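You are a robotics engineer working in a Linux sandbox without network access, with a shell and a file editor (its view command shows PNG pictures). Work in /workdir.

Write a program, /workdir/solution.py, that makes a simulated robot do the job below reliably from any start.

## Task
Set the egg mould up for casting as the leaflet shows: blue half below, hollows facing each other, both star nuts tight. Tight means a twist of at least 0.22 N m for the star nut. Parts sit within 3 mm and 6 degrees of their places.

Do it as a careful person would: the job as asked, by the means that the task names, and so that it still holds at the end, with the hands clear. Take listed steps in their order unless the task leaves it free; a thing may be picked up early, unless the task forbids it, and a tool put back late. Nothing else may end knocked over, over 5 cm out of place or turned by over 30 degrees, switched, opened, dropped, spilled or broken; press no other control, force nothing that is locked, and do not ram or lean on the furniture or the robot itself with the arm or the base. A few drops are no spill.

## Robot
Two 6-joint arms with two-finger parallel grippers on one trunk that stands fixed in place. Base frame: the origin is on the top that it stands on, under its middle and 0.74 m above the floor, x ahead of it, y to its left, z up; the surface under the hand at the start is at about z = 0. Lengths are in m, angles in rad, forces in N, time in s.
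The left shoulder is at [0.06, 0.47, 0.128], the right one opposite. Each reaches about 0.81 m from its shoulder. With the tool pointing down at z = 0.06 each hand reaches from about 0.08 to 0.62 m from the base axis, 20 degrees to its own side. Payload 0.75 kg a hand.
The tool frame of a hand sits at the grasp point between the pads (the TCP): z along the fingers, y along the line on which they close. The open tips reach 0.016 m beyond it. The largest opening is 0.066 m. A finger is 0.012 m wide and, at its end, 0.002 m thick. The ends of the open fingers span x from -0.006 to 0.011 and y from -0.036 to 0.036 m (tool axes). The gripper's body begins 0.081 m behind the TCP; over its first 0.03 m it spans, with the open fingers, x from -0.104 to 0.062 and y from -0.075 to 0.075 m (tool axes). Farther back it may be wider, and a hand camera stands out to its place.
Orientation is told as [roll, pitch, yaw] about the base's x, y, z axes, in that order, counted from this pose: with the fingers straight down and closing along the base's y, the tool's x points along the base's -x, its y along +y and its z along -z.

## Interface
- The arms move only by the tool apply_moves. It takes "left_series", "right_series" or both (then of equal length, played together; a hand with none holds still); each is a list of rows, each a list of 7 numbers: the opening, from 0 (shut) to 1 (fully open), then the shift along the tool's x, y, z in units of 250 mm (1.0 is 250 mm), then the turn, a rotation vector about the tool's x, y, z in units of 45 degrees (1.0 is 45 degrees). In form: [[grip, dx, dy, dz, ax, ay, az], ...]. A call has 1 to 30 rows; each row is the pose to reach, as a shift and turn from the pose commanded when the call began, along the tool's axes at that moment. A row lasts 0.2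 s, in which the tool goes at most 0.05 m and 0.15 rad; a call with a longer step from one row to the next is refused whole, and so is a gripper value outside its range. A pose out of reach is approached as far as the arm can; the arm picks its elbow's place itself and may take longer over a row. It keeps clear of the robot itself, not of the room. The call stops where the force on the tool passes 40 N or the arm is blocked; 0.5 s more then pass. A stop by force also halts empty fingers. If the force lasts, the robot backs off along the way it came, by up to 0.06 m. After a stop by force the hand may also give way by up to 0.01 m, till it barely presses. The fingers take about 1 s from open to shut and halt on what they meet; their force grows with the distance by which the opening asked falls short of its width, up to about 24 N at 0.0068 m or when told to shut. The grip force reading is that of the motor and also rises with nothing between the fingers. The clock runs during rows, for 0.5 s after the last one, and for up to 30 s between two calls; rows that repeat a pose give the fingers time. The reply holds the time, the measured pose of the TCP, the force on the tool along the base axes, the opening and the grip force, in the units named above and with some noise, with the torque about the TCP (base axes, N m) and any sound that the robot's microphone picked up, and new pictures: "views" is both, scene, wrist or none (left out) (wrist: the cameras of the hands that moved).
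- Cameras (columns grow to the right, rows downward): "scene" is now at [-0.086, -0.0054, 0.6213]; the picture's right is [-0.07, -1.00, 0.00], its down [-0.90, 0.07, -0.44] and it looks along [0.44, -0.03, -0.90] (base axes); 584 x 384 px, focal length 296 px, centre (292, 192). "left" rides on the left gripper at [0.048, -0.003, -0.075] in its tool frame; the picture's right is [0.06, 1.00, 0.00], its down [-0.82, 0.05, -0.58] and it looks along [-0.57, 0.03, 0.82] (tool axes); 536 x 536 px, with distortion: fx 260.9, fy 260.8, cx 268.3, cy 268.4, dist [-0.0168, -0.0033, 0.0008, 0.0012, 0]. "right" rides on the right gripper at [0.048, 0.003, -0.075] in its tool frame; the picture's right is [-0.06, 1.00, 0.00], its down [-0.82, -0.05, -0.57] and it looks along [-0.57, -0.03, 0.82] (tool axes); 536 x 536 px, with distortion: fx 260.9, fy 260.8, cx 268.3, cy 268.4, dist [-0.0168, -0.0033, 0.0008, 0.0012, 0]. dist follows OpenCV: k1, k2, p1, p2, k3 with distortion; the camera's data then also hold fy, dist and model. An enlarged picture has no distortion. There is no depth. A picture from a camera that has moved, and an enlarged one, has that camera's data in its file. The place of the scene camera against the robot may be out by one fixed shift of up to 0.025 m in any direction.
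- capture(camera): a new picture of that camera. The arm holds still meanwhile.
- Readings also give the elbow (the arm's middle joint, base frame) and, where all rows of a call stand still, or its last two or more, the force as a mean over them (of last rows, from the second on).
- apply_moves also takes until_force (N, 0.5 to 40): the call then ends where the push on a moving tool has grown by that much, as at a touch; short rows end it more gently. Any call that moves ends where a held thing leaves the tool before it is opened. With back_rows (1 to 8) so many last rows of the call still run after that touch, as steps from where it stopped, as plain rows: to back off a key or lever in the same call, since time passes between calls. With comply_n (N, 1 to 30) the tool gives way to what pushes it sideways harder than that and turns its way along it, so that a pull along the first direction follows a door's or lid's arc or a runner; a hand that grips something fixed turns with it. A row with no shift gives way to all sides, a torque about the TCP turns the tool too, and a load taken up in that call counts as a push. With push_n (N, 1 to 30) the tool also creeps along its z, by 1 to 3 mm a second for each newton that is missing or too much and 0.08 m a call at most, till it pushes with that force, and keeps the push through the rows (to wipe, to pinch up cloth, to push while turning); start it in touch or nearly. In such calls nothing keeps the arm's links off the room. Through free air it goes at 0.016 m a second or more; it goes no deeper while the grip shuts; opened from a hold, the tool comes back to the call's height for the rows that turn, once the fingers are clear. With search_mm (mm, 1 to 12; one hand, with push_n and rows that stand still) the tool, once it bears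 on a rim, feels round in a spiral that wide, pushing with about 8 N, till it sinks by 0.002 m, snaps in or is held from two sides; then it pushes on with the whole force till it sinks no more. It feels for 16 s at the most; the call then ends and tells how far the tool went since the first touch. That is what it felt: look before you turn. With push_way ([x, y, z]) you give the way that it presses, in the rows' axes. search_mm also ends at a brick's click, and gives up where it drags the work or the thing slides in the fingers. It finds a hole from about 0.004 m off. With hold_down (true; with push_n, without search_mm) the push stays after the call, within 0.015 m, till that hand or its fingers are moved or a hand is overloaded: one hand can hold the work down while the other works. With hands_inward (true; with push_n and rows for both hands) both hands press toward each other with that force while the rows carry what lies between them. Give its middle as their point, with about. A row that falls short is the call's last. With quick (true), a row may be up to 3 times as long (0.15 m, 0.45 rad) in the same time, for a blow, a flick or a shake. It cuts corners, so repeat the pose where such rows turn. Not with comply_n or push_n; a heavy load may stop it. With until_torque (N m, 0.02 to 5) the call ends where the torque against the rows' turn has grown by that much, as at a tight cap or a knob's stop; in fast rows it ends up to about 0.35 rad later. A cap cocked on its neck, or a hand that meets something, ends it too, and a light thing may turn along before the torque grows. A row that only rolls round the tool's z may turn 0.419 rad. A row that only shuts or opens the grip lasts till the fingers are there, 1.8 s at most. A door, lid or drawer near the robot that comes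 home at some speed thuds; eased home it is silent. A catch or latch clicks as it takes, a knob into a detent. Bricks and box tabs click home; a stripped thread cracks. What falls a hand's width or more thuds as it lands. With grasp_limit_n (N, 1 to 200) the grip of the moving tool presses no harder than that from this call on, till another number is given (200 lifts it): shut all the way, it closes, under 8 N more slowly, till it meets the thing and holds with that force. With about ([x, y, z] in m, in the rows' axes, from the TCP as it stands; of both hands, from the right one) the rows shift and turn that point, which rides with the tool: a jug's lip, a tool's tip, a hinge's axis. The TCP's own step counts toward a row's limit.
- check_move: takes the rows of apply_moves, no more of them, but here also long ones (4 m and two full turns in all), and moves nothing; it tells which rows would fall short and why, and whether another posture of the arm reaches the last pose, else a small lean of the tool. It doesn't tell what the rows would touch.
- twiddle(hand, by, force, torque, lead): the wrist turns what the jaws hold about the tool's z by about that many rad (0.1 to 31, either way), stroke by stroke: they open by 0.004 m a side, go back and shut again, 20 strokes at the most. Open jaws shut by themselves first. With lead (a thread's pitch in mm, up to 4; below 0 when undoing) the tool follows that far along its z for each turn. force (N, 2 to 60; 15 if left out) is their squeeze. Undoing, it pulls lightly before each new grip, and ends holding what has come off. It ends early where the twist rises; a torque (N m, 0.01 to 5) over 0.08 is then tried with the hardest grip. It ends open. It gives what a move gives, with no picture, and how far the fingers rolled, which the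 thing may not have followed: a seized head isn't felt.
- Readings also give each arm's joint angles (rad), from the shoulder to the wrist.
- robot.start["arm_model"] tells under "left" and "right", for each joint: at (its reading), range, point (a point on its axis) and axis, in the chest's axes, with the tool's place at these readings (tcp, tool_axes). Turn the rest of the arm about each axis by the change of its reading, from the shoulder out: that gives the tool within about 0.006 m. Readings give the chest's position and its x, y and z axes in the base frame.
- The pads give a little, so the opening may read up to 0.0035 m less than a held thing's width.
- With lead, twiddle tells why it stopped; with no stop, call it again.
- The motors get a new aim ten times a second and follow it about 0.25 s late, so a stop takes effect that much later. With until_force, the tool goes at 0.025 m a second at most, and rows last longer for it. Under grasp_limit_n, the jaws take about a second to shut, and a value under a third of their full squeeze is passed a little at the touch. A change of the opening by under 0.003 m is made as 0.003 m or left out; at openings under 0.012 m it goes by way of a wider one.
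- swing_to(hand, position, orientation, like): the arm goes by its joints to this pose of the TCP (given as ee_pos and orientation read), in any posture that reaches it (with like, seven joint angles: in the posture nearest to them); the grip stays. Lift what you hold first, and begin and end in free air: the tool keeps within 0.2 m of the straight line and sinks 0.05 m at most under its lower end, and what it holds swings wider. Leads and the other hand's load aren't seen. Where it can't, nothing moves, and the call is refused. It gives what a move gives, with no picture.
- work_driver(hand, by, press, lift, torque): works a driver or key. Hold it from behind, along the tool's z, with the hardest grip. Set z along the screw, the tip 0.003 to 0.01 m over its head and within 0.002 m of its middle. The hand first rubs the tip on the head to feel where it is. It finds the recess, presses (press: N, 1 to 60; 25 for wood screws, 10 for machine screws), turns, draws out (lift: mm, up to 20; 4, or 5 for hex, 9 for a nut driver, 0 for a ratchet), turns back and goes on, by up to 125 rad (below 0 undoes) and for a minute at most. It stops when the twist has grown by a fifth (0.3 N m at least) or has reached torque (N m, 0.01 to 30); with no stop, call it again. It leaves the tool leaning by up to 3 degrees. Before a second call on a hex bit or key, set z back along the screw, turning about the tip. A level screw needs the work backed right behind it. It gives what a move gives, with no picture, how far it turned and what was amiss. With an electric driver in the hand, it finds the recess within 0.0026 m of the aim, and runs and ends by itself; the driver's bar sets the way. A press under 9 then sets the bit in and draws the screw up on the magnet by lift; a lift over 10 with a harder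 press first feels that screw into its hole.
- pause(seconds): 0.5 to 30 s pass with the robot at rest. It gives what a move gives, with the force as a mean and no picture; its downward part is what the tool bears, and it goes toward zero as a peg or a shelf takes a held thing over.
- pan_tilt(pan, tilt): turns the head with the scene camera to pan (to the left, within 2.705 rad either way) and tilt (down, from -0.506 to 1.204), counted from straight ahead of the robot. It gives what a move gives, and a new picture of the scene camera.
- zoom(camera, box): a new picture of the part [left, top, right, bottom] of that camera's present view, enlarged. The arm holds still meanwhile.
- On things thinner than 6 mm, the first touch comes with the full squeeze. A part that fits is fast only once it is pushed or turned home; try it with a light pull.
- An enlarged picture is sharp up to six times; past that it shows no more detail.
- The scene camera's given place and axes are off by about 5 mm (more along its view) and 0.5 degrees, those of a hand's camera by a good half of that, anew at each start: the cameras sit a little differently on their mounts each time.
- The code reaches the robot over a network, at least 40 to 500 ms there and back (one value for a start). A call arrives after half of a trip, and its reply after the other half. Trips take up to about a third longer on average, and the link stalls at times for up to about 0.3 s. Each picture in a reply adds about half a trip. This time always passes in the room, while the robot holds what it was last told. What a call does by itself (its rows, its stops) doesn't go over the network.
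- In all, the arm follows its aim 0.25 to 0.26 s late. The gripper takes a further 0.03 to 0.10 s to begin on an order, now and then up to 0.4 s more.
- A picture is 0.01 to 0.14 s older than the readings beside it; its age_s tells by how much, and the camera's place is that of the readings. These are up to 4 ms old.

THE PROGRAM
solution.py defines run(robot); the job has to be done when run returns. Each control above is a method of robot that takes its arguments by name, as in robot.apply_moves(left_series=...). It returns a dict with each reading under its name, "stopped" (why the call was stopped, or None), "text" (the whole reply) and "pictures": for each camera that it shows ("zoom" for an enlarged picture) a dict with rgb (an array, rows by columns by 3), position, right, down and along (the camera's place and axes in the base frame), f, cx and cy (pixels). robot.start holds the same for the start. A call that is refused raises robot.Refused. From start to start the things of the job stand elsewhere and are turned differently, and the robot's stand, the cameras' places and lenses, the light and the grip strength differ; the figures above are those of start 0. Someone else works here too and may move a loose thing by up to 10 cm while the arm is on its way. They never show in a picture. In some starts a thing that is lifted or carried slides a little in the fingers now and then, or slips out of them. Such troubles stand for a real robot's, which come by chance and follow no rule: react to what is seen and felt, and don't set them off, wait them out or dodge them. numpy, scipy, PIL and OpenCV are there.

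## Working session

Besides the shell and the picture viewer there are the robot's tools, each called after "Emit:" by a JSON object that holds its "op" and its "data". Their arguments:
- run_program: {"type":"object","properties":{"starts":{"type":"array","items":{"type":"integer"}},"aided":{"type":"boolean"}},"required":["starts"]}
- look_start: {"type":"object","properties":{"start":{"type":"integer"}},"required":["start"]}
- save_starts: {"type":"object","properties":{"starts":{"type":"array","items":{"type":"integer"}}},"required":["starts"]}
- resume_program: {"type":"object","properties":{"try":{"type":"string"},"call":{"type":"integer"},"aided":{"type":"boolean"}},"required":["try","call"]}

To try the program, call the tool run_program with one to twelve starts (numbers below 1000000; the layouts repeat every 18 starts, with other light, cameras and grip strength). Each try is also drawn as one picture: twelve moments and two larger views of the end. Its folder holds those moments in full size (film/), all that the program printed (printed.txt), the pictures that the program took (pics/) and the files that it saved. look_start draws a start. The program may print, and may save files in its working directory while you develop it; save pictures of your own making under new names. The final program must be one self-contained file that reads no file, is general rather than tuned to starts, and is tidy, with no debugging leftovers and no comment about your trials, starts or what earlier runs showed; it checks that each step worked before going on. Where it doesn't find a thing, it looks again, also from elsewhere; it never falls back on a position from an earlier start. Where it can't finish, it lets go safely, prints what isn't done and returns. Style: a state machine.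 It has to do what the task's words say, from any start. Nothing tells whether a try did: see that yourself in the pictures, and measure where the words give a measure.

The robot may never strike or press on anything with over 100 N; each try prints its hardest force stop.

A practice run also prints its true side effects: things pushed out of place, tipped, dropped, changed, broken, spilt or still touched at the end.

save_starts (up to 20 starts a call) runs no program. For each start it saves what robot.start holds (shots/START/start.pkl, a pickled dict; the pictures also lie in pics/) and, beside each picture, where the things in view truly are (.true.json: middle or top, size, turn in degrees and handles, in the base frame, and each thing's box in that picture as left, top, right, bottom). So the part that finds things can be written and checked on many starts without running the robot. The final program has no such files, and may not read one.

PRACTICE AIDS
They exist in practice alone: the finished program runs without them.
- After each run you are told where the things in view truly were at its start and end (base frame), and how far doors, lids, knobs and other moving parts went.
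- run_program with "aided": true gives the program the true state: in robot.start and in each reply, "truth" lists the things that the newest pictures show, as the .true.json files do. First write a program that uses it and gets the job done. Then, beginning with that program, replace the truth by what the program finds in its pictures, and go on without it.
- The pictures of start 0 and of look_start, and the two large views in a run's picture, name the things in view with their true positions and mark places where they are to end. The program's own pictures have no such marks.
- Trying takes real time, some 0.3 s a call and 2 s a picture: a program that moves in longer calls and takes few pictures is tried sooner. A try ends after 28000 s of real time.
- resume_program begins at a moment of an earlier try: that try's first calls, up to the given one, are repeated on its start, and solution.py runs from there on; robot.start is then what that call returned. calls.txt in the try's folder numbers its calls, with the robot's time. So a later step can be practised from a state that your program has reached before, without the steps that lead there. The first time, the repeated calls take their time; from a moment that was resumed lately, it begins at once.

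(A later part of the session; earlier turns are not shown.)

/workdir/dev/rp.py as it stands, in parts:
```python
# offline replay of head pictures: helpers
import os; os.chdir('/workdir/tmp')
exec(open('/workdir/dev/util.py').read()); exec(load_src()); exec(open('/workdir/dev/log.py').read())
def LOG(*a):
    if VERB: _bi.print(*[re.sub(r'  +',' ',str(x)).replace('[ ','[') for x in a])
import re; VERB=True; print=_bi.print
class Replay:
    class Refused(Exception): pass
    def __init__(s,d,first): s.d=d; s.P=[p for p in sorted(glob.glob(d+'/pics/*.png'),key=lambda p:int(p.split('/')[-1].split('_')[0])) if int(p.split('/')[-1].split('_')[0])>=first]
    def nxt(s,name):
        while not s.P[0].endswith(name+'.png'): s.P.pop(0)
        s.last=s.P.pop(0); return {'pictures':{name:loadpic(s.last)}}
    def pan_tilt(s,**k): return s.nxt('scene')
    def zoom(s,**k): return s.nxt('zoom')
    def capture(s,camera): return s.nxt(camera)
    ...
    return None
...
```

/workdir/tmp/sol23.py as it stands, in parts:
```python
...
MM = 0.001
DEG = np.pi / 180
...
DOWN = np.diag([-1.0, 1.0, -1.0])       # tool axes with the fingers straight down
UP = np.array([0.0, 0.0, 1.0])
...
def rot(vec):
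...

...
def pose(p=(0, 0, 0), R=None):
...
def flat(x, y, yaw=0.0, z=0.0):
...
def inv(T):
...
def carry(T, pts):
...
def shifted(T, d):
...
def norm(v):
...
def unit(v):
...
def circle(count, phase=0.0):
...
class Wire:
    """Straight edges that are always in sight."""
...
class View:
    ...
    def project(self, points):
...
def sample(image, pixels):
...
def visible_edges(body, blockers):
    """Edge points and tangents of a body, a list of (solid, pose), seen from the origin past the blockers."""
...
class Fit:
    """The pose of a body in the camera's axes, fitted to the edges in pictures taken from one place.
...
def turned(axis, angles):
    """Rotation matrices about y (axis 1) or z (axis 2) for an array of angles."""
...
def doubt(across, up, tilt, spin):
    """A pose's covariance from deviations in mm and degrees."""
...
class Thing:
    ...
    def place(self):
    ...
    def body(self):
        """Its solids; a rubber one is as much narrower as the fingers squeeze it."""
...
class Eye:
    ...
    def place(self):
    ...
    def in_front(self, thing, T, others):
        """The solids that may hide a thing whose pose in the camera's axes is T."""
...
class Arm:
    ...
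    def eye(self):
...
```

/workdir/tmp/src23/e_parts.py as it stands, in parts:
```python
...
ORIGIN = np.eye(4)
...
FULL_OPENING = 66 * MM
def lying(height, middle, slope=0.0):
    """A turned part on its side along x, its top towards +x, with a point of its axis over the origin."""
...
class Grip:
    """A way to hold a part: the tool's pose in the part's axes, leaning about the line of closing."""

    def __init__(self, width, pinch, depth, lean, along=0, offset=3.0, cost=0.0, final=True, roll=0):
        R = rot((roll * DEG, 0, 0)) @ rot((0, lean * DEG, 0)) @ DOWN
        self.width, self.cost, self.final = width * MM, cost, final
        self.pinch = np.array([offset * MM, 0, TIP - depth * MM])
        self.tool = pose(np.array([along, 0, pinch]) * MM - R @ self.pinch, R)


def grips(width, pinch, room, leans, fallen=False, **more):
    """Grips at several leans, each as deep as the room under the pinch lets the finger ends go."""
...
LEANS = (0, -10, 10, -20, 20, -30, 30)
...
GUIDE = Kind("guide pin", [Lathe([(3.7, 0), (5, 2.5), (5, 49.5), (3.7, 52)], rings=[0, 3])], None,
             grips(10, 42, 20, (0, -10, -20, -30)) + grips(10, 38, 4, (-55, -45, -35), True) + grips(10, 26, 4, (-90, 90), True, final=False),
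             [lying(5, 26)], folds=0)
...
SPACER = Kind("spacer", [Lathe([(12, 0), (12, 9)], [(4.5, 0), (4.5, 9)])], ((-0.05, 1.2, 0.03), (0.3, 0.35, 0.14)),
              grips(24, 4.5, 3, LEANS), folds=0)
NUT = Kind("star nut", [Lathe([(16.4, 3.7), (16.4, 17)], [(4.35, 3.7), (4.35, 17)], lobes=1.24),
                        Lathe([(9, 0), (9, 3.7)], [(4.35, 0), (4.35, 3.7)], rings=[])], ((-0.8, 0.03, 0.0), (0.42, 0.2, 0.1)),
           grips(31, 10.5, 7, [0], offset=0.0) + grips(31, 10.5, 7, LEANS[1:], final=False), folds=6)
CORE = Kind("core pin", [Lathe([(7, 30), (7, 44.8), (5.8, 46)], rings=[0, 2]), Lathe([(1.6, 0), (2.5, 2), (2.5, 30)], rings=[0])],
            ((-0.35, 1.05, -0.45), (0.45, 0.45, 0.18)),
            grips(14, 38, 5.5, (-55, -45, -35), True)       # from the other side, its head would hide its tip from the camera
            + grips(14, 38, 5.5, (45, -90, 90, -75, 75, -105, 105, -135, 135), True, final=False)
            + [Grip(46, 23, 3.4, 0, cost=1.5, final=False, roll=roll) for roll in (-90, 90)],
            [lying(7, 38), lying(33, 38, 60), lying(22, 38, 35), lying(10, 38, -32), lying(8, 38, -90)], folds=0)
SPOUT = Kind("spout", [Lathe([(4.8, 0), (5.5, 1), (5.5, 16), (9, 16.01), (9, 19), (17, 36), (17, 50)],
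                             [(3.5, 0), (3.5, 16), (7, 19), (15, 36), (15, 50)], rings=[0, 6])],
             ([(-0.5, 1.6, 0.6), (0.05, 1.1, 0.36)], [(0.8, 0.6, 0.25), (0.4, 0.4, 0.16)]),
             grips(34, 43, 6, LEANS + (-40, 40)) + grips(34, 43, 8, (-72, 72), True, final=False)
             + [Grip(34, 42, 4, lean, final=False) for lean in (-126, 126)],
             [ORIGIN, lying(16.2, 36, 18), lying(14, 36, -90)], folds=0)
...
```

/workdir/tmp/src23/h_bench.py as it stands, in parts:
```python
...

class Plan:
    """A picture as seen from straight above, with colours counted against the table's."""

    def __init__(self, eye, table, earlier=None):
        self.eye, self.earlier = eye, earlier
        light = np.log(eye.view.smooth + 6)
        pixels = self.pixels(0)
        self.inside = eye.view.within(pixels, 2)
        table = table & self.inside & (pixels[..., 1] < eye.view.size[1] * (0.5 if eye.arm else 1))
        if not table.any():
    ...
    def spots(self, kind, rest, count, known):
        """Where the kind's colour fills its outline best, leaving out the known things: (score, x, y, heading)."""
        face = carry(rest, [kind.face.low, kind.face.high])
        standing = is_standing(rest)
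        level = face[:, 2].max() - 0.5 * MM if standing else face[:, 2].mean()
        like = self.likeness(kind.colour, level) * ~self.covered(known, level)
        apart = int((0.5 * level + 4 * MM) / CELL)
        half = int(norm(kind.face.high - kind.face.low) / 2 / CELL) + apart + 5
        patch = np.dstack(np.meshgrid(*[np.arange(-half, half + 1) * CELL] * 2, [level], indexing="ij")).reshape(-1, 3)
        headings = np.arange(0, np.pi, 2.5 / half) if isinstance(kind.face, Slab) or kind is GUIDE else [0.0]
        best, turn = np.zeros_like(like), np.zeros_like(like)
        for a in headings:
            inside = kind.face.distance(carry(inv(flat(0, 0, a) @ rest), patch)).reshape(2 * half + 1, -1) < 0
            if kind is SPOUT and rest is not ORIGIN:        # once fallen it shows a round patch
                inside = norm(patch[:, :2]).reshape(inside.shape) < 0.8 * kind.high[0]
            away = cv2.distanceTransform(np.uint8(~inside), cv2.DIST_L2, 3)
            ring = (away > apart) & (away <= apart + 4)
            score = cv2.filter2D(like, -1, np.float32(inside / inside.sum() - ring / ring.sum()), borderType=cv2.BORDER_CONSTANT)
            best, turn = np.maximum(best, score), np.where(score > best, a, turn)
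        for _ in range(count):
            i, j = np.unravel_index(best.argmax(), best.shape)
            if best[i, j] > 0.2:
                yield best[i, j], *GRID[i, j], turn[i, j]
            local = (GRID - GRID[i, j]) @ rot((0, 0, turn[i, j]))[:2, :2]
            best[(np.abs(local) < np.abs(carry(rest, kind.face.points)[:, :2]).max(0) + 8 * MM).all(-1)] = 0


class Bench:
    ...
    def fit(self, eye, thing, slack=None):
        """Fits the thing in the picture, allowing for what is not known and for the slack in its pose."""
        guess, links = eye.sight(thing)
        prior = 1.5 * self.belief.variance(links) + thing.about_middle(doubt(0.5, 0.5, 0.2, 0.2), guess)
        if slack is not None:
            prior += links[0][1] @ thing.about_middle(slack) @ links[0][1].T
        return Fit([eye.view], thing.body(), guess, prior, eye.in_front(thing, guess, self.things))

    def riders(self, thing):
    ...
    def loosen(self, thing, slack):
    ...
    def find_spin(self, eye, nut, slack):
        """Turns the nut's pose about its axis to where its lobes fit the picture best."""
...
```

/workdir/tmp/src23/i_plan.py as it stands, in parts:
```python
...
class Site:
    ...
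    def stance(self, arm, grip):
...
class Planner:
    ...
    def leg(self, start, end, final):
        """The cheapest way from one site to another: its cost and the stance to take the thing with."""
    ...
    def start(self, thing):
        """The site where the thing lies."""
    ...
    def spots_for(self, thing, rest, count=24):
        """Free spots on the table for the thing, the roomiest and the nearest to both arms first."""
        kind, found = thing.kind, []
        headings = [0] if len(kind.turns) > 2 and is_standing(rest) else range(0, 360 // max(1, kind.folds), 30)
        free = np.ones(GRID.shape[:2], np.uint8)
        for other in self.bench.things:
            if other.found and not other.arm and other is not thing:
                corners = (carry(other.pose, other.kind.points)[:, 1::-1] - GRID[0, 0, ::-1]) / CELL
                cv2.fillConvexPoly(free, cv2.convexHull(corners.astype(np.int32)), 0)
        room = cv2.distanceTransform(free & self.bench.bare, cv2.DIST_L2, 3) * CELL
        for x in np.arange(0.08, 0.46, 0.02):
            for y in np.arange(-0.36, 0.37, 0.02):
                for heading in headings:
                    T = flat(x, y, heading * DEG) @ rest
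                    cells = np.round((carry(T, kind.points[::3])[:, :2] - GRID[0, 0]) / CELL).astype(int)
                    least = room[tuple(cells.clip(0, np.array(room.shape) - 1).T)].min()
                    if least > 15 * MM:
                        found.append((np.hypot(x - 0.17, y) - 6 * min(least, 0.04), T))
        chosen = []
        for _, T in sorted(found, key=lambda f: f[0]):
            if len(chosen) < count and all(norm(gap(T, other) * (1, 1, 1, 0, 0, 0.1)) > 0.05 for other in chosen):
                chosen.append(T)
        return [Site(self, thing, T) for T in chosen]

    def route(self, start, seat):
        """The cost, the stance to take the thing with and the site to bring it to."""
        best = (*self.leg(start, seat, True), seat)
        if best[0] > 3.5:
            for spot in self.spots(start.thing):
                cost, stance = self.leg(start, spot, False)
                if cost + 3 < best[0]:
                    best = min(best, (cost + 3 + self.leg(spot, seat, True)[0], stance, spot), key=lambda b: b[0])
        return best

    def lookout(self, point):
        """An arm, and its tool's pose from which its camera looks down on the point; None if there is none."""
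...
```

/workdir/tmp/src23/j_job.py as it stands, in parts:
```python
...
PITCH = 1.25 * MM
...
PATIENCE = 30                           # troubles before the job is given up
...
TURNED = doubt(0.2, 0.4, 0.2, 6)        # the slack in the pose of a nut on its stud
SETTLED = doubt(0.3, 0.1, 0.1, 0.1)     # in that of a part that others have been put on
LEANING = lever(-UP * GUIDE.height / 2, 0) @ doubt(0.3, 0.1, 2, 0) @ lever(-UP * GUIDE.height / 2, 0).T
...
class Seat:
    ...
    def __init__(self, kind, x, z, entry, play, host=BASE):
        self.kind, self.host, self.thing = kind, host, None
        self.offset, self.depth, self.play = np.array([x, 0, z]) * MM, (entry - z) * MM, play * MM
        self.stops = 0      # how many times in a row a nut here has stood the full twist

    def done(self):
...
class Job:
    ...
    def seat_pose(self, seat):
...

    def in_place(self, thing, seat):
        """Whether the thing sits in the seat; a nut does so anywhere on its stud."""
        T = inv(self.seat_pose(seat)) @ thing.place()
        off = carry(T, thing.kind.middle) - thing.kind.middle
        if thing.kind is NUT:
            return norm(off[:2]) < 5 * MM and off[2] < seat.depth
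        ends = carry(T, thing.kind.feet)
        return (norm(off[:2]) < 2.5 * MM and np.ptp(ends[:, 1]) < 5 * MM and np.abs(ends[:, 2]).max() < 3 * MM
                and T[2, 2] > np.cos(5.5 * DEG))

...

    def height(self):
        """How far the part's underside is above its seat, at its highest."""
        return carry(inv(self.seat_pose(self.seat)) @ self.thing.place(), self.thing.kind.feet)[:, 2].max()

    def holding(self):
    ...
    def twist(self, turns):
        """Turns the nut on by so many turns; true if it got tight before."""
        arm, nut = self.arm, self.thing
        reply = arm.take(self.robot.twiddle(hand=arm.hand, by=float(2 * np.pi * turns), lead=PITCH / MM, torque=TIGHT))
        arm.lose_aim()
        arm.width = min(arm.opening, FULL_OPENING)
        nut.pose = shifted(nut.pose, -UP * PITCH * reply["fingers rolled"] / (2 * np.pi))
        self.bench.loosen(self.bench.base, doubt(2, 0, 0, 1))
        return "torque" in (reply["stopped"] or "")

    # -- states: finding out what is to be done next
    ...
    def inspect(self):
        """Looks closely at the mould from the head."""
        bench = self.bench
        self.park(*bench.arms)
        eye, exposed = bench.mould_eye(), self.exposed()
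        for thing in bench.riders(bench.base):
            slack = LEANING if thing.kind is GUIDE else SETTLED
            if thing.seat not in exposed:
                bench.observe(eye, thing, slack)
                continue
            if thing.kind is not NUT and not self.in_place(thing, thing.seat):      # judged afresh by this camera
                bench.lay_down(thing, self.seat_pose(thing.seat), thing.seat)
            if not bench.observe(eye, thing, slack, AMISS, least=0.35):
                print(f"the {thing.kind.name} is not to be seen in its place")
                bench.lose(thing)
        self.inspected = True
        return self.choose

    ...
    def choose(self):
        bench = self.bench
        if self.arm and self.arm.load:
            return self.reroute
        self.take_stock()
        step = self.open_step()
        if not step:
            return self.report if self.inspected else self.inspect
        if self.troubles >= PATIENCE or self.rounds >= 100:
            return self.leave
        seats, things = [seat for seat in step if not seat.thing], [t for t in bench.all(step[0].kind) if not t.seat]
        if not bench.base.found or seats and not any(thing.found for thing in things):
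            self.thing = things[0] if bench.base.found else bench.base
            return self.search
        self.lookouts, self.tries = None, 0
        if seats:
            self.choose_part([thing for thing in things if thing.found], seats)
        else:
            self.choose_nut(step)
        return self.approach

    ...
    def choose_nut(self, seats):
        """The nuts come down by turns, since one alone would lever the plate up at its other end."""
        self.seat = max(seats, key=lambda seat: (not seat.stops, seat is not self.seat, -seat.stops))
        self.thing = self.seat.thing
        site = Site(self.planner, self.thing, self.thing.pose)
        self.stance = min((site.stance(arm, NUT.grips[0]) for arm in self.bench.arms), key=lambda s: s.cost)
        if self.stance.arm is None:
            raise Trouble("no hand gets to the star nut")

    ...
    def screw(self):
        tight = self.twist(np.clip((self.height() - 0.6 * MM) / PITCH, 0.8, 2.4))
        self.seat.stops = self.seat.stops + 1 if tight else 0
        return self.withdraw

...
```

View /workdir/tmp/a.png

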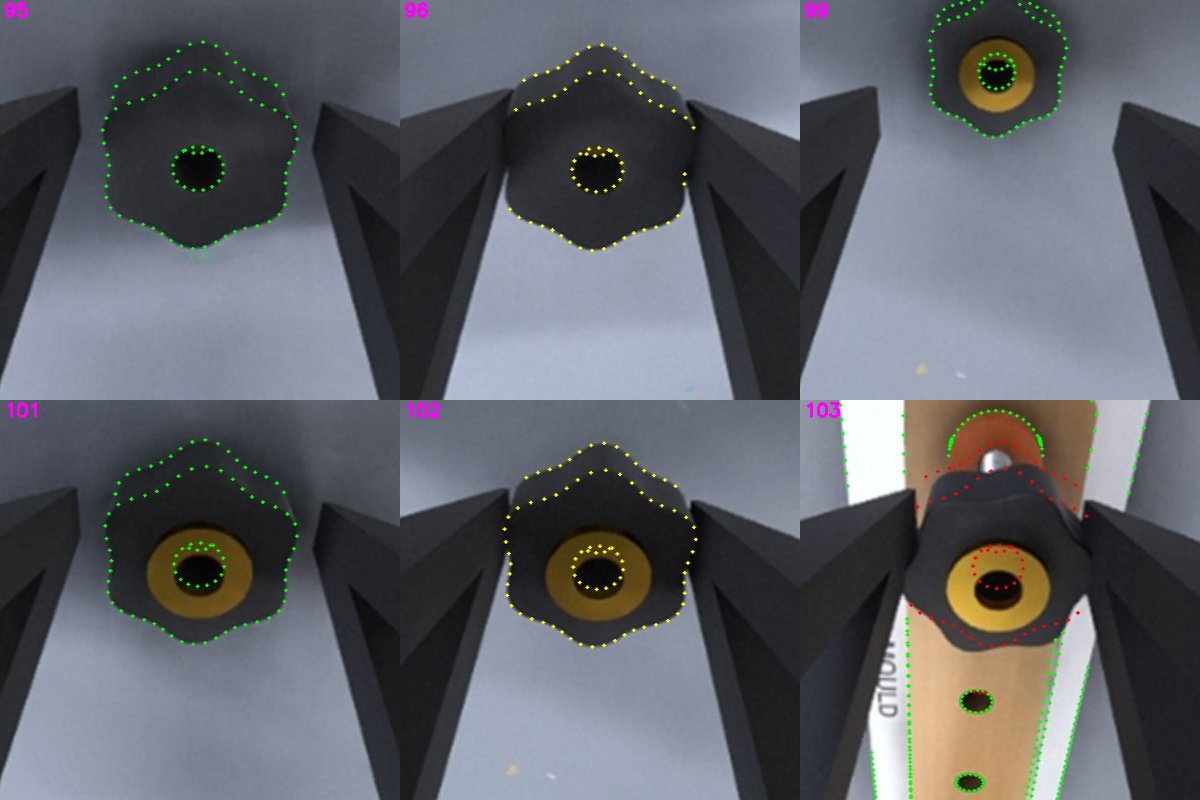

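```bash
cd /workdir && cat src/b_shapes.py | sed -n 1,167p; cat src/c_fit.py
```

```text
# ---------------------------------------------------------------- solids

class Slab:
    """A plate with rounded corners, round holes, and perhaps a window through it or outlines on its top."""

    def __init__(self, length, width, height, corner, holes=(), window=None, marks=(), feet=0.0):
        self.half = np.array([length, width]) * MM / 2
        self.height, self.corner = height * MM, corner * MM
        self.holes = np.array(holes, float).reshape(-1, 3) * MM
        self.window = None if window is None else np.array(window) * MM / 2
        self.low, self.high = np.r_[-self.half, feet * MM], np.r_[self.half, self.height]
        rims = [self.outline(self.half, self.corner)]
        if self.window is not None:
            p, n = self.outline(self.window, 0.5 * MM)
            rims.append((p, -n))
        rings = [(p, n, z) for p, n in rims for z in (self.low[2], self.height)]
        for x, y, diameter in self.holes:
            n = circle(16)
            rings.append((np.array([x, y]) + n * diameter / 2, -n, self.height))
        for p in marks:
            rings.append((p * MM, unit(np.roll(p, 1, 0) - np.roll(p, -1, 0))[:, ::-1] * (-1, 1), self.height))
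        self.points = np.vstack([np.c_[p, np.full(len(p), z)] for p, n, z in rings])
        self.tangents = np.vstack([np.c_[-n[:, 1], n[:, 0], np.zeros(len(n))] for p, n, z in rings])

    @staticmethod
    def outline(half, corner, step=5 * MM):
        points, normals = [], []
        for k in range(4):
            turn = rot((0, 0, k * np.pi / 2))[:2, :2]
            a, b = (half if k % 2 == 0 else half[::-1]) - corner
            count = max(3, int(2 * b / step))
            along = ((np.arange(count) + 0.5) / count * 2 - 1) * b
            arc = circle(4 * max(1, int(corner / (2 * MM))), 0.5)[:int(corner / (2 * MM))]
            points.append(np.vstack([np.c_[np.full(count, a + corner), along], [a, b] + corner * arc]) @ turn.T)
            normals.append(np.vstack([np.tile([1.0, 0], (count, 1)), arc]) @ turn.T)
        return np.vstack(points), np.vstack(normals)

    def distance(self, p):
        q = np.abs(p[..., :2]) - self.half + self.corner
        d = norm(np.maximum(q, 0)) + np.minimum(q.max(-1), 0) - self.corner
        if self.window is not None:
            d = np.maximum(d, (self.window - np.abs(p[..., :2])).min(-1))
        for x, y, diameter in self.holes:
            d = np.maximum(d, diameter / 2 - np.hypot(p[..., 0] - x, p[..., 1] - y))
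        return join(d, np.maximum(self.low[2] - p[..., 2], p[..., 2] - self.height))

    def edges(self, eye):
        points, tangents = [self.points], [self.tangents]
        for sx in (-1, 1):
            for sy in (-1, 1):
                centre = (self.half - self.corner) * (sx, sy)
                for n in grazing(eye[:2] - centre, self.corner):
                    if n[0] * sx > 0 and n[1] * sy > 0:
                        z = np.linspace(0.2, 0.8, 4) * self.height
                        points.append(np.c_[np.tile(centre + n * self.corner, (4, 1)), z])
                        tangents.append(np.tile(UP, (4, 1)))
        return np.vstack(points), np.vstack(tangents)


class Lathe:
    """A turned solid: (radius, height) pairs from the bottom up, with a bore of the same form."""

    def __init__(self, profile, bore=(), at=(0, 0), rings=None, lobes=0.0):
        self.profile = np.array(profile, float) * MM
        self.bore = np.array(bore, float).reshape(-1, 2) * MM
        self.at = np.array([*at, 0.0]) * MM
        self.lobes = lobes * MM
        reach = self.profile[:, 0].max() + self.lobes
        self.low = self.at + (-reach, -reach, self.profile[0, 1])
        self.high = self.at + (reach, reach, self.profile[-1, 1])
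        points, tangents = [], []
        chosen = self.profile if rings is None else self.profile[list(rings)]
        for r, z, wave in [(r, z, self.lobes) for r, z in chosen] + [(r, z, 0) for r, z in self.bore[-1:]]:
            n = circle(int(np.clip(r / MM * 3.5, 16, 48)))
            angle = np.arctan2(n[:, 1], n[:, 0])[:, None]
            radius = r + wave * np.cos(6 * angle)
            points.append(np.c_[n * radius, np.full(len(n), z)])
            t = n[:, ::-1] * (-1, 1) * radius - 6 * wave * np.sin(6 * angle) * n
            tangents.append(np.c_[unit(t), np.zeros(len(n))])
        self.points = np.vstack(points or [np.zeros((0, 3))]) + self.at
        self.tangents = np.vstack(tangents or [np.zeros((0, 3))])

    def distance(self, p):
        p = p - self.at
        r, z = np.hypot(p[..., 0], p[..., 1]), p[..., 2]
        d = r - np.interp(z, self.profile[:, 1], self.profile[:, 0])
        if self.lobes:
            d -= self.lobes * np.cos(6 * np.arctan2(p[..., 1], p[..., 0]))
        if len(self.bore):
            d = np.maximum(d, np.interp(z, self.bore[:, 1], self.bore[:, 0]) - r)
        return join(d, np.maximum(self.low[2] - z, z - self.high[2]))

    def edges(self, eye):
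        points, tangents = [self.points], [self.tangents]
        eye = eye - self.at
        for (r0, z0), (r1, z1) in zip(self.profile[:-1], self.profile[1:]):
            if z1 - z0 > 2.5 * MM and not self.lobes:
                count = int(np.clip((z1 - z0) / (1.2 * MM), 4, 16))
                s = (np.arange(count)[:, None] + 0.5) / count
                for n in grazing(eye[:2], r0 + (r1 - r0) * (eye[2] - z0) / (z1 - z0)):
                    a, b = np.r_[n * r0, z0], np.r_[n * r1, z1]
                    points.append(a + (b - a) * s + self.at)
                    tangents.append(np.tile(unit(b - a), (count, 1)))
        return np.vstack(points), np.vstack(tangents)


class Hull:
    """A convex solid round some corner points; it only hides things."""

    def __init__(self, corners):
        self.corners = np.array(corners, float)
        self.planes = np.unique(ConvexHull(self.corners).equations.round(7), axis=0)
        self.low, self.high = self.corners.min(0), self.corners.max(0)
        self.points = self.corners

    def distance(self, p):
        return (p @ self.planes[:, :3].T + self.planes[:, 3]).max(-1)


def circle(count, phase=0.0):
    a = (np.arange(count) + phase) * 2 * np.pi / count
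    return np.c_[np.cos(a), np.sin(a)]


def grazing(eye, radius):
    """Normals of a circle round the origin where sight lines from the eye graze it."""
    if norm(eye) <= abs(radius):
        return []
    a, b = np.arctan2(eye[1], eye[0]), np.arccos(radius / norm(eye))
    return [np.array([np.cos(c), np.sin(c)]) for c in (a - b, a + b)]


def join(across, along):
    return np.hypot(np.maximum(across, 0), np.maximum(along, 0)) + np.minimum(np.maximum(across, along), 0)


def hidden(solid, points, eye, margin):
    """Which points the solid, grown by the margin, hides from the eye (all in the solid's axes)."""
    ray = eye - points
    ray = np.where(np.abs(ray) < 1e-9, 1e-9, ray)
    grow = max(margin, 0)
    a, b = (solid.low - grow - points) / ray, (solid.high + grow - points) / ray
    enter, leave = np.minimum(a, b).max(1).clip(0, 1), np.maximum(a, b).min(1).clip(0, 1)
    hit = np.flatnonzero(leave > enter)
    result = np.zeros(len(points), bool)
    if len(hit):
        s = enter[hit, None] + (leave - enter)[hit, None] * np.linspace(0.01, 0.99, 28)
        result[hit] = solid.distance(points[hit, None] + ray[hit, None] * s[..., None]).min(1) < margin
    return result


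class Wire:
    """Straight edges that are always in sight."""

    def __init__(self, segments, count=24):
        a, b = np.array(segments).transpose(1, 0, 2)
        s = np.linspace(0.1, 0.9, count)[:, None, None]
        self.points, self.tangents = (a + (b - a) * s).reshape(-1, 3), np.tile(unit(b - a), (count, 1))
        self.low = self.high = np.zeros(3)

    def distance(self, p):
        return np.ones(p.shape[:-1])

    def edges(self, eye):
        return self.points, self.tangents


# ---------------------------------------------------------------- pictures and edge fitting

class View:
    """A picture with its lens. Points are given in the camera's axes: right, down, along."""

    def __init__(self, picture):
        self.rgb = np.asarray(picture["rgb"])[..., :3]
        self.f = np.array([picture["f"], picture.get("fy") or picture["f"]], float)
        self.centre = np.array([picture["cx"], picture["cy"]]) - 0.5
        self.dist = np.array(picture.get("dist", np.zeros(5)), float)
        axes = np.array([picture["right"], picture["down"], picture["along"]], float).T
        self.given = pose(picture["position"], Rotation.from_matrix(axes).as_matrix())
        self.size = np.array(self.rgb.shape[1::-1])
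        self.smooth = cv2.GaussianBlur(self.rgb.astype(np.float32), (0, 0), 0.9)
        self.fields = {}

    def project(self, points):
        points = np.asarray(points)
        xy = np.clip(points[..., :2] / np.maximum(points[..., 2:], 1e-4), -2, 2)
        x, y = xy[..., 0], xy[..., 1]
        k1, k2, p1, p2, k3 = self.dist
        r2 = np.minimum(x * x + y * y, 3)
        radial = 1 + r2 * (k1 + r2 * (k2 + r2 * k3))
        bent = np.stack([x * radial + 2 * p1 * x * y + p2 * (r2 + 2 * x * x),
                         y * radial + 2 * p2 * x * y + p1 * (r2 + 2 * y * y)], -1)
        return bent * self.f + self.centre

    def rays(self, pixels):
        plain = (np.asarray(pixels, float).reshape(-1, 1, 2) - self.centre) / self.f
        xy = cv2.undistortPoints(plain, np.eye(3), self.dist).reshape(-1, 2)
        return np.c_[xy, np.ones(len(xy))]

    def within(self, pixels, border):
        return ((pixels > border) & (pixels < self.size - 1 - border)).all(-1)

    def field(self, blur):
        """Thin edges as (cos, sin) of twice their direction, blurred so that a clear line peaks at 1."""
        if None not in self.fields:
            soft = cv2.GaussianBlur(self.smooth, (0, 0), 0.9)
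            gx, gy = (cv2.Sobel(soft, cv2.CV_32F, *order) / 8 for order in ((1, 0), (0, 1)))
            c, s = (gx * gx - gy * gy).mean(2), 2 * (gx * gy).mean(2)
            power = np.hypot(c, s) + 1e-6
            angle = np.arctan2(s, c) / 2
            x, y = np.meshgrid(*(np.arange(n, dtype=np.float32) for n in self.size))
            dx, dy = np.cos(angle), np.sin(angle)
            ridge = ((power >= cv2.remap(power, x + dx, y + dy, cv2.INTER_LINEAR))
                     & (power >= cv2.remap(power, x - dx, y - dy, cv2.INTER_LINEAR)))
            self.faint = max(1.0, 3.5 * np.sqrt(np.median(power)))
            weight = ridge / (power + self.faint ** 2)
            self.fields[None] = np.dstack([c * weight, s * weight]).astype(np.float32)
        if blur not in self.fields:
            step = max(1, blur // 2)
            small = cv2.resize(self.fields[None], None, fx=1 / step, fy=1 / step, interpolation=cv2.INTER_AREA)
            self.fields[blur] = cv2.GaussianBlur(small, (0, 0), blur / step) * blur * 2.5, step
        return self.fields[blur]

    def edges_near(self, pixels, normals, reach):
        """Offset (px) and clearness (0 to 1) of the likeliest edge along each normal."""
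        self.field(1)
        steps = np.arange(-np.ceil(reach) - 2, np.ceil(reach) + 2.1, 0.5)
        line = pixels[:, None] + normals[:, None] * steps[:, None]
        side = (normals[:, ::-1] * (-1, 1))[:, None]
        colour = sum(sample(self.smooth, line + side * k) for k in (-1.5, 0, 1.5)) / 3
        slope = np.sqrt(np.square(colour[:, 2:] - colour[:, :-2]).mean(2))
        before, here, after = slope[:, :-2], slope[:, 1:-1], slope[:, 2:]
        steps = steps[2:-2]
        clear = here ** 2 / (here ** 2 + (1.5 * self.faint) ** 2) * ((here >= before) & (here > after))
        best = (clear * here ** 0.3 * np.exp(-(steps / reach) ** 2)).argmax(1)
        a, b, c = (m[np.arange(len(best)), best] for m in (before, here, after))
        fine = np.clip(0.5 * (a - c) / np.minimum(a - 2 * b + c, -1e-6), -0.5, 0.5) * 0.5
        return steps[best] + fine, clear[np.arange(len(best)), best]


def sample(image, pixels):
    pixels = pixels.astype(np.float32)
    return cv2.remap(image, pixels[..., 0], pixels[..., 1], cv2.INTER_LINEAR, borderMode=cv2.BORDER_REPLICATE)


def visible_edges(body, blockers):
    """Edge points and tangents of a body, a list of (solid, pose), seen from the origin past the blockers."""
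    points, tangents = [], []
    for solid, T in body:
        p, t = solid.edges(np.linalg.inv(T)[:3, 3])
        points.append(carry(T, p))
        tangents.append(t @ T[:3, :3].T)
    points, tangents = np.vstack(points), np.vstack(tangents)
    for solid, T, margin in [(s, T, -0.15 * MM) for s, T in body] + list(blockers):
        back = np.linalg.inv(T)
        keep = ~hidden(solid, carry(back, points), back[:3, 3], margin)
        points, tangents = points[keep], tangents[keep]
    return points, tangents


class Trace:
    """The edge points of a body that one view shows, and how a nudge of the body moves them in it."""

    def __init__(self, view, points, tangents, origin, border=4):
        pixels = view.project(points)
        keep = np.flatnonzero(view.within(pixels, border) & (points[:, 2] > 0.01))
        keep = keep[np.sort(np.unique(pixels[keep] // 2.5 @ (1, 10000), return_index=True)[1])]    # one to a spot
        points, tangents, self.pixels = points[keep], tangents[keep], pixels[keep]
        along = unit(view.project(points + tangents * 1e-4) - self.pixels)
        self.view, self.points, self.normals = view, points, along[:, ::-1] * (-1, 1)
        self.scale = view.f[0] / points[:, 2]
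        moves = [np.broadcast_to(e, points.shape) for e in np.eye(3)] + [np.cross(e, points - origin) for e in np.eye(3)]
        self.flow = np.stack([(view.project(points + m * 1e-5) - self.pixels) / 1e-5 for m in moves], -1)
        self.across = np.einsum("nk,nkd->nd", self.normals, self.flow)

    def scores(self, nudges, blur):
        """For each nudge, the summed agreement of the moved points with the picture's edges."""
        field, step = self.view.field(int(2 ** np.clip(np.round(np.log2(blur * np.median(self.scale))), 0, 5)))
        pixels = self.pixels + (nudges @ self.flow.reshape(-1, 6).T).reshape(len(nudges), -1, 2)
        nx, ny = self.normals.T
        agreement = (sample(field, (pixels + 0.5) / step - 0.5) * np.c_[nx * nx - ny * ny, 2 * nx * ny]).sum(-1)
        return np.clip(agreement, -0.2, 0.8).sum(1)


class Fit:
    """The pose of a body in the camera's axes, fitted to the edges in pictures taken from one place.

    body: (solid, pose in the body) pairs; blockers: (solid, pose in the camera's axes, margin).
    Results: pose, information (without the prior's), support (the share of edge points found),
    count (of edge points in sight) and surprise (the distance from the guess, in deviations).
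    """

    def __init__(self, views, body, guess, prior, blockers=(), search=True):
        self.views, self.body, self.guess, self.blockers = views, body, guess, blockers
        self.prior = prior + spread(*[1e-5] * 3, *[1e-4] * 3)
        self.stiffness = np.linalg.inv(self.prior)
        self.pose, self.information, self.support, self.count, self.surprise = guess, np.zeros((6, 6)), 0.0, 0, 0.0
        seen = self.outline(guess)
        starts = self.search(seen) if search and self.traces(seen, guess) else [guess]
        results = [r for r in (self.refine(T) for T in starts) if r]
        if results:
            _, self.pose, self.information, self.support, self.count = max(results, key=lambda r: r[0])
            d = gap(self.pose, guess)
            self.surprise = np.sqrt(d @ self.stiffness @ d)

    def evidence(self):
        return self.count * (self.support - 0.4)

    def outline(self, T):
        points, tangents = visible_edges([(s, T @ place) for s, place in self.body], self.blockers)
        return carry(inv(T), points), tangents @ T[:3, :3]

    def traces(self, seen, T, thin=1):
        points, tangents = carry(T, seen[0][::thin]), seen[1][::thin] @ T[:3, :3].T
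        return [t for t in (Trace(v, points, tangents, T[:3, 3]) for v in self.views) if len(t.pixels) >= 6]

    def search(self, seen):
        """Annealed random search over the prior; returns a few distinct starting poses."""
        traces = self.traces(seen, self.guess, 1 + len(seen[0]) // 160) or self.traces(seen, self.guess)
        total = sum(len(t.pixels) for t in traces)
        moves = np.vstack([t.across / t.scale[:, None] for t in traces])
        metric = moves.T @ moves / total
        blur = max(0.4 * np.sqrt(np.trace(metric @ self.prior)), 0.3 * MM)
        finest = max(0.3 * MM, 1.2 / max(np.median(t.scale) for t in traces))
        rng = np.random.default_rng(0)
        cloud = 1.3 * rng.standard_normal((1500, 6)) @ np.linalg.cholesky(self.prior).T
        while True:
            score = sum(t.scores(cloud, blur) for t in traces) / total
            score -= 0.002 * np.einsum("ni,ij,nj->n", cloud, self.stiffness, cloud)
            ranked, leaders = cloud[np.argsort(-score)[:300]], []
            while len(ranked) and len(leaders) < (3 if blur <= finest else 10):
                leaders.append(ranked[0])
                d = ranked - ranked[0]
                ranked = ranked[np.einsum("ni,ij,nj->n", d, metric, d) > (1.5 * blur) ** 2]
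            if blur <= finest:
                return [nudge(self.guess, d) for d in leaders]
            local = np.linalg.cholesky(np.linalg.inv(self.stiffness + metric / (0.6 * blur) ** 2))
            cloud = np.vstack([leaders] + [d + rng.standard_normal((500 // (k + 2), 6)) @ local.T
                                           for k, d in enumerate(leaders)])
            blur = max(blur * 0.6, finest)

    def refine(self, T):
        for k, reach in enumerate((1.5, 1.0, 0.7, 0.5, 0.4, 0.4)):
            if k % 3 == 0:
                seen = self.outline(T)
            rows, offsets, clear, noise = [], [], [], []
            for t in self.traces(seen, T):
                offset, c = t.view.edges_near(t.pixels, t.normals, max(reach * MM * np.median(t.scale), 1 + reach * 1.5))
                rows.append(t.across)
                offsets.append(offset)
                clear.append(c)
                noise.append(np.hypot(0.3, 0.08 * MM * t.scale))
            if not rows:
                return None
            noise, clear = np.concatenate(noise), np.concatenate(clear)
            A, b = np.vstack(rows) / noise[:, None], np.concatenate(offsets) / noise
            share = min(1.0, 25 / len(b))           # neighbouring points share their errors
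            d, drift = np.zeros(6), gap(T, self.guess)
            for width in (5, 3, 2, 1.5):
                weight = clear / (1 + ((b - A @ d) / (width * max(1, reach / 0.5))) ** 2) ** 2
                information = (A.T * weight) @ A * share
                d = np.linalg.solve(information + self.stiffness, (A.T * weight) @ b * share - self.stiffness @ drift)
            T = nudge(T, d)
        found = np.minimum(1, 1.5 * clear) * np.exp(-((b - A @ d) / 3) ** 2)
        lengthwise = np.square(unit(A[:, :3]) @ T[:3, 0])
        support = min(found.mean(), (found @ lengthwise + 2) / (lengthwise.sum() + 2) + 0.15)
        drift = gap(T, self.guess)
        return found.sum() / (len(b) + 15) - 0.002 * drift @ self.stiffness @ drift, T, information, support, len(b)
```

```bash
cd /workdir && cat dev/t31.py dev/util.py; cat tmp/stop.py
```

```text
exec(open('/workdir/dev/rp.py').read())
run,start,call,first=map(int,sys.argv[1:5])
job=load(run,start,call,first); b=job.bench
job.aside=np.zeros(3); b.mirages=[]
t0=time.time(); VERB=False
_sp=Plan.spots
def sp(s,kind,rest,*a):
    _S["plan"]=s
    r=list(_sp(s,kind,rest,*a)); print('  spots',kind.name,f'{rest[2,2]:.2f}',' '.join(f'{x[0]:.2f}@{x[1]*1e3:.0f},{x[2]*1e3:.0f}' for x in r)); return r
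Plan.spots=sp
_l2=Bench.locate
def l2(s,eye,t,g):
    global VERB; VERB=True; r=_l2(s,eye,t,g); VERB=False; return r
Bench.locate=l2
job.survey(); print('time',time.time()-t0)
if len(sys.argv)>5:
    kind=[k for k in Bench.STOCK if k.name.startswith(sys.argv[5])][0]
    thing=[t for t in b.all(kind) if not t.seat][-1]; thing.found=False
    plan=_S['plan']; eye=plan.eye; res=[]
    for T,cov,c in list(b.guesses(plan,kind,False))+list(b.guesses(plan,kind,True))+[(T,cov,.8) for T,cov in thing.hints]:
        b.suppose(eye,thing,T,cov); f=b.fit(eye,thing); res.append((c*f.support*f.count/(f.count+10)*(1-.02*f.surprise**2),c,f,T))
    res.sort(key=lambda r:-r[0]); ims=[]
    for sc,c,f,T in res[:4]:
        P=eye.place()@f.pose
        print(f'{sc:.2f} c{c:.2f} s{f.support:.2f} n{f.count} u{f.surprise:.1f}',carry(T,kind.middle)*1e3,'->',carry(P,kind.middle)*1e3,'axis',P[:3,2 if not kind.folds else 0].round(2).tolist())
        u=eye.view.project(carry(f.pose,kind.middle)).astype(int); r=int(max(60,kind.radius*1400)); k=max(1,200//r)
        im=overlay(eye.view,kind.body,f.pose,f.blockers,k); ims.append(cv2.resize(im[k*max(0,u[1]-r):k*(u[1]+r),k*max(0,u[0]-r):k*(u[0]+r)],(400,400)))
    tile(ims,4)
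import glob, json, pickle, sys, time
from PIL import Image
def load_src(upto='z'):
    code=''
    for f in sorted(glob.glob('/workdir/src/*.py')):
        if f.split('/')[-1][0] <= upto: code+=open(f).read()
    return code
def rundir(n): n=str(n).split(':'); return sorted(glob.glob(f'/workdir/runs/{int(n[0]):03d}_'+('start'+n[1] if len(n)>1 else '*')))[0]
def loadpic(path):
    d=json.load(open(path[:-4]+'.json')); d['rgb']=np.array(Image.open(path).convert('RGB')); return d
def pic(n,k,cam=''): return loadpic(sorted(glob.glob(f'{rundir(n)}/pics/{k:03d}_{cam}*.png'))[0])
def overlay(view, body, T, blockers=(), sc=2, img=None, col=(0,255,0)):
    if img is None: img=cv2.resize(view.rgb,None,fx=sc,fy=sc,interpolation=cv2.INTER_CUBIC)
    p,t=visible_edges([(s,T@pl) for s,pl in body],blockers)
    for u in view.project(p):
        u=(u+0.5)*sc-0.5
        if abs(u).max()<5000: cv2.circle(img,(int(u[0]*16),int(u[1]*16)),16,col,-1,cv2.LINE_AA,4)
    return img
def tile(ims,cols,path='/workdir/tmp/a.png'):
    h=max(i.shape[0] for i in ims); w=max(i.shape[1] for i in ims)
    W=np.zeros((h*((len(ims)+cols-1)//cols),w*cols,3),np.uint8)
    for k,i in enumerate(ims): W[(k//cols)*h:(k//cols)*h+i.shape[0],(k%cols)*w:(k%cols)*w+i.shape[1]]=i
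    Image.fromarray(W).save(path)
import numpy as np, cv2
np.set_printoptions(precision=4,suppress=True,linewidth=200)
def dimfit(make, dims, free, data, its=6, reach=(2.5,2,1.5,1,.7,.5), show=True):
    """data: list of [views, T, prior, blockers]"""
    from scipy.spatial import cKDTree
    dims=dict(dims)
    G=[d[1] for d in data]
    Ts=[Fit(d[0],make(**dims),d[1],d[2],d[3]).pose for d in data]
    for it in range(its):
        b0=make(**dims); bs=[make(**{**dims,k:dims[k]+0.01}) for k in free]
        n=len(free); H=np.eye(n)*0.1; g=np.zeros(n); keep=[]
        for (views,_,prior,bl),T,G0 in zip(data,Ts,G):
            p,t=visible_edges([(s,T@pl) for s,pl in b0],bl)
            trees=[]
            for b in bs:
                q=np.vstack([carry(T@pl,s.edges(inv(T@pl)[:3,3])[0]) for s,pl in b]); trees.append((q,cKDTree(q)))
            A=[];r=[];w=[]
            for v in views:
                tr=Trace(v,p,t,T[:3,3])
                if len(tr.pixels)<5: continue
                rc=reach[min(it,len(reach)-1)]
                off,c=v.edges_near(tr.pixels,tr.normals,max(rc*MM*np.median(tr.scale),1.5+rc))
                D=np.stack([((v.project(q[k.query(tr.points)[1]])-tr.pixels)*tr.normals).sum(1)/0.01 for q,k in trees],1)
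                D=np.where(np.abs(D)>3*tr.scale[:,None]*MM,0,D)
                nz=np.hypot(0.3,0.08*MM*tr.scale)
                A.append(np.c_[D,tr.across]/nz[:,None]); r.append(off/nz); w.append(c/(1+(off/nz/(6*rc))**2))
            A=np.vstack(A);r=np.concatenate(r);w=np.concatenate(w)*0.3
            Hh=(A.T*w)@A; gg=(A.T*w)@r; S=np.linalg.inv(prior); Hh[n:,n:]+=S; gg[n:]-=S@gap(T,G0)
            K=np.linalg.inv(Hh[n:,n:]); H+=Hh[:n,:n]-Hh[:n,n:]@K@Hh[n:,:n]; g+=gg[:n]-Hh[:n,n:]@K@gg[n:]; keep.append((K,gg[n:],Hh[n:,:n]))
        d=np.linalg.solve(H,g)
        for k,x in zip(free,d): dims[k]+=x
        Ts=[nudge(T,K@(a-B@d)) for T,(K,a,B) in zip(Ts,keep)]
    print({k:(round(float(dims[k]),2),round(float(s),2)) for k,s in zip(free,np.sqrt(np.diag(np.linalg.inv(H))))})
    return dims,Ts
def ori(r): 
    from scipy.spatial.transform import Rotation
    return Rotation.from_euler('xyz',r).as_matrix()@np.diag([-1.,1,-1])
_rel=Job.release
def _stop(s):
    _rel(s); s.lift(s.arm,0.04); return None
_stop.__name__='release'; Job.release=_stop
```

```bash
cd /workdir && python3 - <<'EOF'
import re
def sub(path, old, new, count=1):
    s=open(path).read()
    assert s.count(old)>=1, (path, old)
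    assert count!=1 or s.count(old)==1, (path, old, s.count(old))
    open(path,'w').write(s.replace(old,new))
e='src/e_parts.py'
sub(e,'''cost=0.0, final=True, roll=0):
        R = rot((roll * DEG, 0, 0)) @ rot((0, lean * DEG, 0)) @ DOWN''','''cost=0.0, final=True, turn=(0, 0, 0)):
        R = rot(np.multiply(turn, DEG)) @ rot((0, lean * DEG, 0)) @ DOWN''')
sub(e,'final=False, roll=roll) for roll','final=False, turn=(roll, 0, 0)) for roll')
sub(e,'''              grips(24, 4.5, 3, LEANS), folds=0)''','''              grips(24, 4.5, 3, LEANS) + [Grip(24, 4.5, 1.5, lean, final=False) for lean in (-45, 45, -135, 135)],
              [ORIGIN, lying(12, 4.5)], folds=0)''')
sub(e,'''           grips(31, 10.5, 7, [0], offset=0.0) + grips(31, 10.5, 7, LEANS[1:], final=False), folds=6)
''','''           grips(31, 10.5, 7, [0], offset=0.0) + grips(31, 10.5, 7, LEANS[1:], final=False)
           + [Grip(35, 9.5, 4.5, lean, cost=1.0, final=False, turn=(0, 0, 30)) for lean in (-45, 45, -135, 135)],
           [ORIGIN, lying(16, 9.5) @ flat(0, 0, 30 * DEG), lying(8.5, 8.5, -90)], folds=6)
NUT_FACE = Wire(np.pad(np.stack([circle(12), circle(12, 1)], 1) * 6.7 * MM, ((0, 0), (0, 0), (0, 1))), 1)
''')
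h='src/h_bench.py'
sub(h,'''            if kind is SPOUT and rest is not ORIGIN:        # once fallen it shows a round patch''','''            if kind in (SPOUT, SPACER, NUT) and rest is not ORIGIN:     # once fallen it shows a round patch''')
sub(h,'''        return Fit([eye.view], thing.body(), guess, prior, eye.in_front(thing, guess, self.things))
''','''        fit = Fit([eye.view], thing.body(), guess, prior, eye.in_front(thing, guess, self.things))
        if thing.kind is NUT and not (thing.seat or thing.arm) and shows_wrong_face(eye.view, fit):
            fit.support = 0.0
        return fit
''')
sub(h,'''class Plan:
''','''def shows_wrong_face(view, fit):
    """Whether a nut shows the brass of its hub where the fit has its dark top, or the other way round."""
    hub_first = fit.pose[:3, 2] @ unit(fit.pose[:3, 3])
    ring = visible_edges([(NUT_FACE, fit.pose @ pose(UP * NUT.height * (hub_first < 0)))], fit.blockers)[0]
    if abs(hub_first) < 0.3 or len(ring) < 6:
        return False
    red, _, blue = np.log(sample(view.smooth, view.project(ring)[None])[0] + 6).T
    return (np.median(red - blue) > 0.5) != (hub_first > 0)


class Plan:
''')
i='src/i_plan.py'
sub(i,'''range(0, 360 // max(1, kind.folds), 30)''','''range(0, 180 if kind.folds == 2 else 360, 30)''')
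sub(i,'''                if cost + 3 < best[0]:
                    best = min(best, (cost + 3 + self.leg(spot, seat, True)[0], stance, spot), key=lambda b: b[0])
''','''                if cost + 3 < best[0]:
                    righted = spot.pose[2, 2] > start.pose[2, 2] + 0.5      # a step forward, even if another must follow
                    onward = min(self.leg(spot, seat, True)[0], 30 if righted else np.inf)
                    best = min(best, (cost + 3 + onward, stance, spot), key=lambda b: b[0])
''')
j='src/j_job.py'
sub(j,'''        self.stops = 0      # how many times in a row a nut here has stood the full twist
''','''        self.twists = self.stops = 0    # how often a nut here was turned, and how often in a row it stood the full twist
''')
sub(j,'''            return norm(off[:2]) < 5 * MM and off[2] < seat.depth
''','''            return norm(off[:2]) < 5 * MM and off[2] < seat.depth and T[2, 2] > 0.9
''')
sub(j,'''    def height(self):
        """How far the part's underside is above its seat, at its highest."""
        return carry(inv(self.seat_pose(self.seat)) @ self.thing.place(), self.thing.kind.feet)[:, 2].max()
''','''    def height(self):
        return self.height_over(self.thing, self.seat)
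''')
sub(j,'''    def in_place(self, thing, seat):
''','''    def height_over(self, thing, seat):
        """How far the part's underside is above the seat, at its highest."""
        return carry(inv(self.seat_pose(seat)) @ thing.place(), thing.kind.feet)[:, 2].max()

    def in_place(self, thing, seat):
''')
sub(j,'''        """Turns the nut on by so many turns; true if it got tight before."""
        arm, nut = self.arm, self.thing
''','''        """Turns the nut on by so many turns at most. A stop confirms the last one only if the nut has hardly turned."""
        arm, nut, seat = self.arm, self.thing, self.seat
''')
sub(j,'''        arm.width = min(arm.opening, FULL_OPENING)
        nut.pose = shifted(nut.pose, -UP * PITCH * reply["fingers rolled"] / (2 * np.pi))
        self.bench.loosen(self.bench.base, doubt(2, 0, 0, 1))
        return "torque" in (reply["stopped"] or "")
''','''        arm.width, turned = np.clip(arm.opening, self.stance.width, FULL_OPENING), reply["fingers rolled"] / (2 * np.pi)
        nut.pose = shifted(nut.pose, -UP * PITCH * turned)
        self.bench.loosen(self.bench.base, doubt(2, 0, 0, 1))
        tight = "torque" in (reply["stopped"] or "") and self.height() < 3 * MM
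        seat.twists, seat.stops = seat.twists + 1, tight * (1 + seat.stops * (turned < 0.15))
''')
sub(j,'''        tight = self.twist(np.clip((self.height() - 0.6 * MM) / PITCH, 0.8, 2.4))
        self.seat.stops = self.seat.stops + 1 if tight else 0
''','''        self.twist(np.clip((self.height() - 0.6 * MM) / PITCH, 0.8, 2.4))
''')
sub(j,'''        self.seat = max(seats, key=lambda seat: (not seat.stops, seat is not self.seat, -seat.stops))
''','''        self.seat = max((seat for seat in seats if not seat.done()),
                        key=lambda seat: self.height_over(seat.thing, seat) + 1.5 * MM * (seat is not self.seat))
''')
sub(j,'''        if self.troubles >= PATIENCE or self.rounds >= 100:
''','''        if self.troubles >= PATIENCE or self.rounds >= 100 or any(seat.twists > 20 for seat in step):
''')
sub(j,'''            slack = LEANING if thing.kind is GUIDE else SETTLED
''','''            slack = {GUIDE: LEANING, NUT: TURNED}.get(thing.kind, SETTLED)
            if thing.kind is NUT:
                bench.find_spin(eye, thing, slack)
''')
EOF
cat dev/rp.py; cat dev/t20.py
```

```text
# offline replay of head pictures: helpers
import os; os.chdir('/workdir/tmp')
exec(open('/workdir/dev/util.py').read()); exec(load_src()); exec(open('/workdir/dev/log.py').read())
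def LOG(*a):
    if VERB: _bi.print(*[re.sub(r'  +',' ',str(x)).replace('[ ','[') for x in a])
import re; VERB=True; print=_bi.print
class Replay:
    class Refused(Exception): pass
    def __init__(s,d,first): s.d=d; s.P=[p for p in sorted(glob.glob(d+'/pics/*.png'),key=lambda p:int(p.split('/')[-1].split('_')[0])) if int(p.split('/')[-1].split('_')[0])>=first]
    def nxt(s,name):
        while not s.P[0].endswith(name+'.png'): s.P.pop(0)
        s.last=s.P.pop(0); return {'pictures':{name:loadpic(s.last)}}
    def pan_tilt(s,**k): return s.nxt('scene')
    def zoom(s,**k): return s.nxt('zoom')
    def capture(s,camera): return s.nxt(camera)
def picno(d,call):
    """first picture number at or after a call: counted through calls.txt"""
    L=open(d+'/log.txt').read().split('\n')
    return None
def load(run,start,call,first):
    d=rundir(f'{run}:{start}'); r=Replay(d,first); job=_load(f'{d}/ck{call}.pkl',r); job.park=lambda *a:None; return job
_save=lambda job:None
UPTO='i'; exec(open('/workdir/dev/fake.py').read())
import itertools
np.set_printoptions(precision=3)
SE=[(GUIDE,(-74,74),8,20),(BLUE,(0,),20,60),(PINK,(0,),42,60),(JACKET,(0,),20,64),(JACKET,(0,),41,64),(PLATE,(0,),64,98),(SPACER,(-118,118),74,98),(NUT,(-118,118),83,98),(CORE,(-53,53),44,74),(SPOUT,(-24,24),58,74)]
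for n in [int(a) for a in sys.argv[1:]] or LAY:
    b=Bench(FakeRobot(n)); d=pickle.load(open(f'/workdir/tmp/lay{n}.pkl','rb')); b.bare=d[-1]
    for t,(p,f) in zip(b.things,d): t.pose,t.found=p,f
    P=Planner(b); out=[]; t0=time.time()
    park={a:a.chain.joints(pose((0.26,0.48*s,0.3),DOWN)) for a,s in zip(b.arms,(1,-1))}
    for a in b.arms: a.q=park[a]
    for kind,xs,z,entry in SE:
        xs=list(xs)
        while xs:
            opts=[]
            for t in b.all(kind):
                if t.seat: continue
                st=Site(P,t,levelled(kind,t.pose))
                for x in xs:
                    seat=Site(P,t,b.base.pose@pose((x*MM,0,z*MM)),(entry-z+20)*MM)
                    opts.append((*P.route(st,seat),seat,st,x))
            c,s,site,seat,st,x=min(opts,key=lambda o:o[0])
            if not np.isfinite(c): out.append(f'{kind.name} FAIL'); break
            t=st.thing; a=s.arm; e=site.stance(a,s.grip)
            for o in b.arms:
                if o is not a: o.q=park[o]
            try:
                a.width=a.opening=s.width; g=a.joints(shifted(s.tool,UP*RISE)); p1=P.way(a,g); a.q=g
                t.arm,a.load,t.pose=a,t,inv(s.grip.tool); g=a.joints(shifted(e.tool,UP*site.rise)); p2=P.way(a,g); a.q=g
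            except Trouble as x_: out.append(str(x_)); p1=p2=[]
            t.arm=a.load=None; t.pose=site.pose
            out.append(f"{kind.name[:3]}{a.hand[0].upper()}{'' if site is seat else '>'}{c:.1f}/{np.degrees(np.arccos(-s.tool[2,2])):.0f}/{np.degrees(np.arccos(-e.tool[2,2])):.0f}")
            tr=min(norm(carry(x.tool,PALM)[:,:2]).min() for x in (s,e))
            if tr<0.07: out[-1]+=f'!T{tr*1e3:.0f}'
            if site is not seat: out[-1]+=f'@{site.pose[0,3]*1e3:.0f},{site.pose[1,3]*1e3:.0f}'
            if site is seat: t.seat=True; xs.remove(x)
            if len(out)>30: break
    print(n,f'{time.time()-t0:.0f}s',' '.join(out),flush=True)
```

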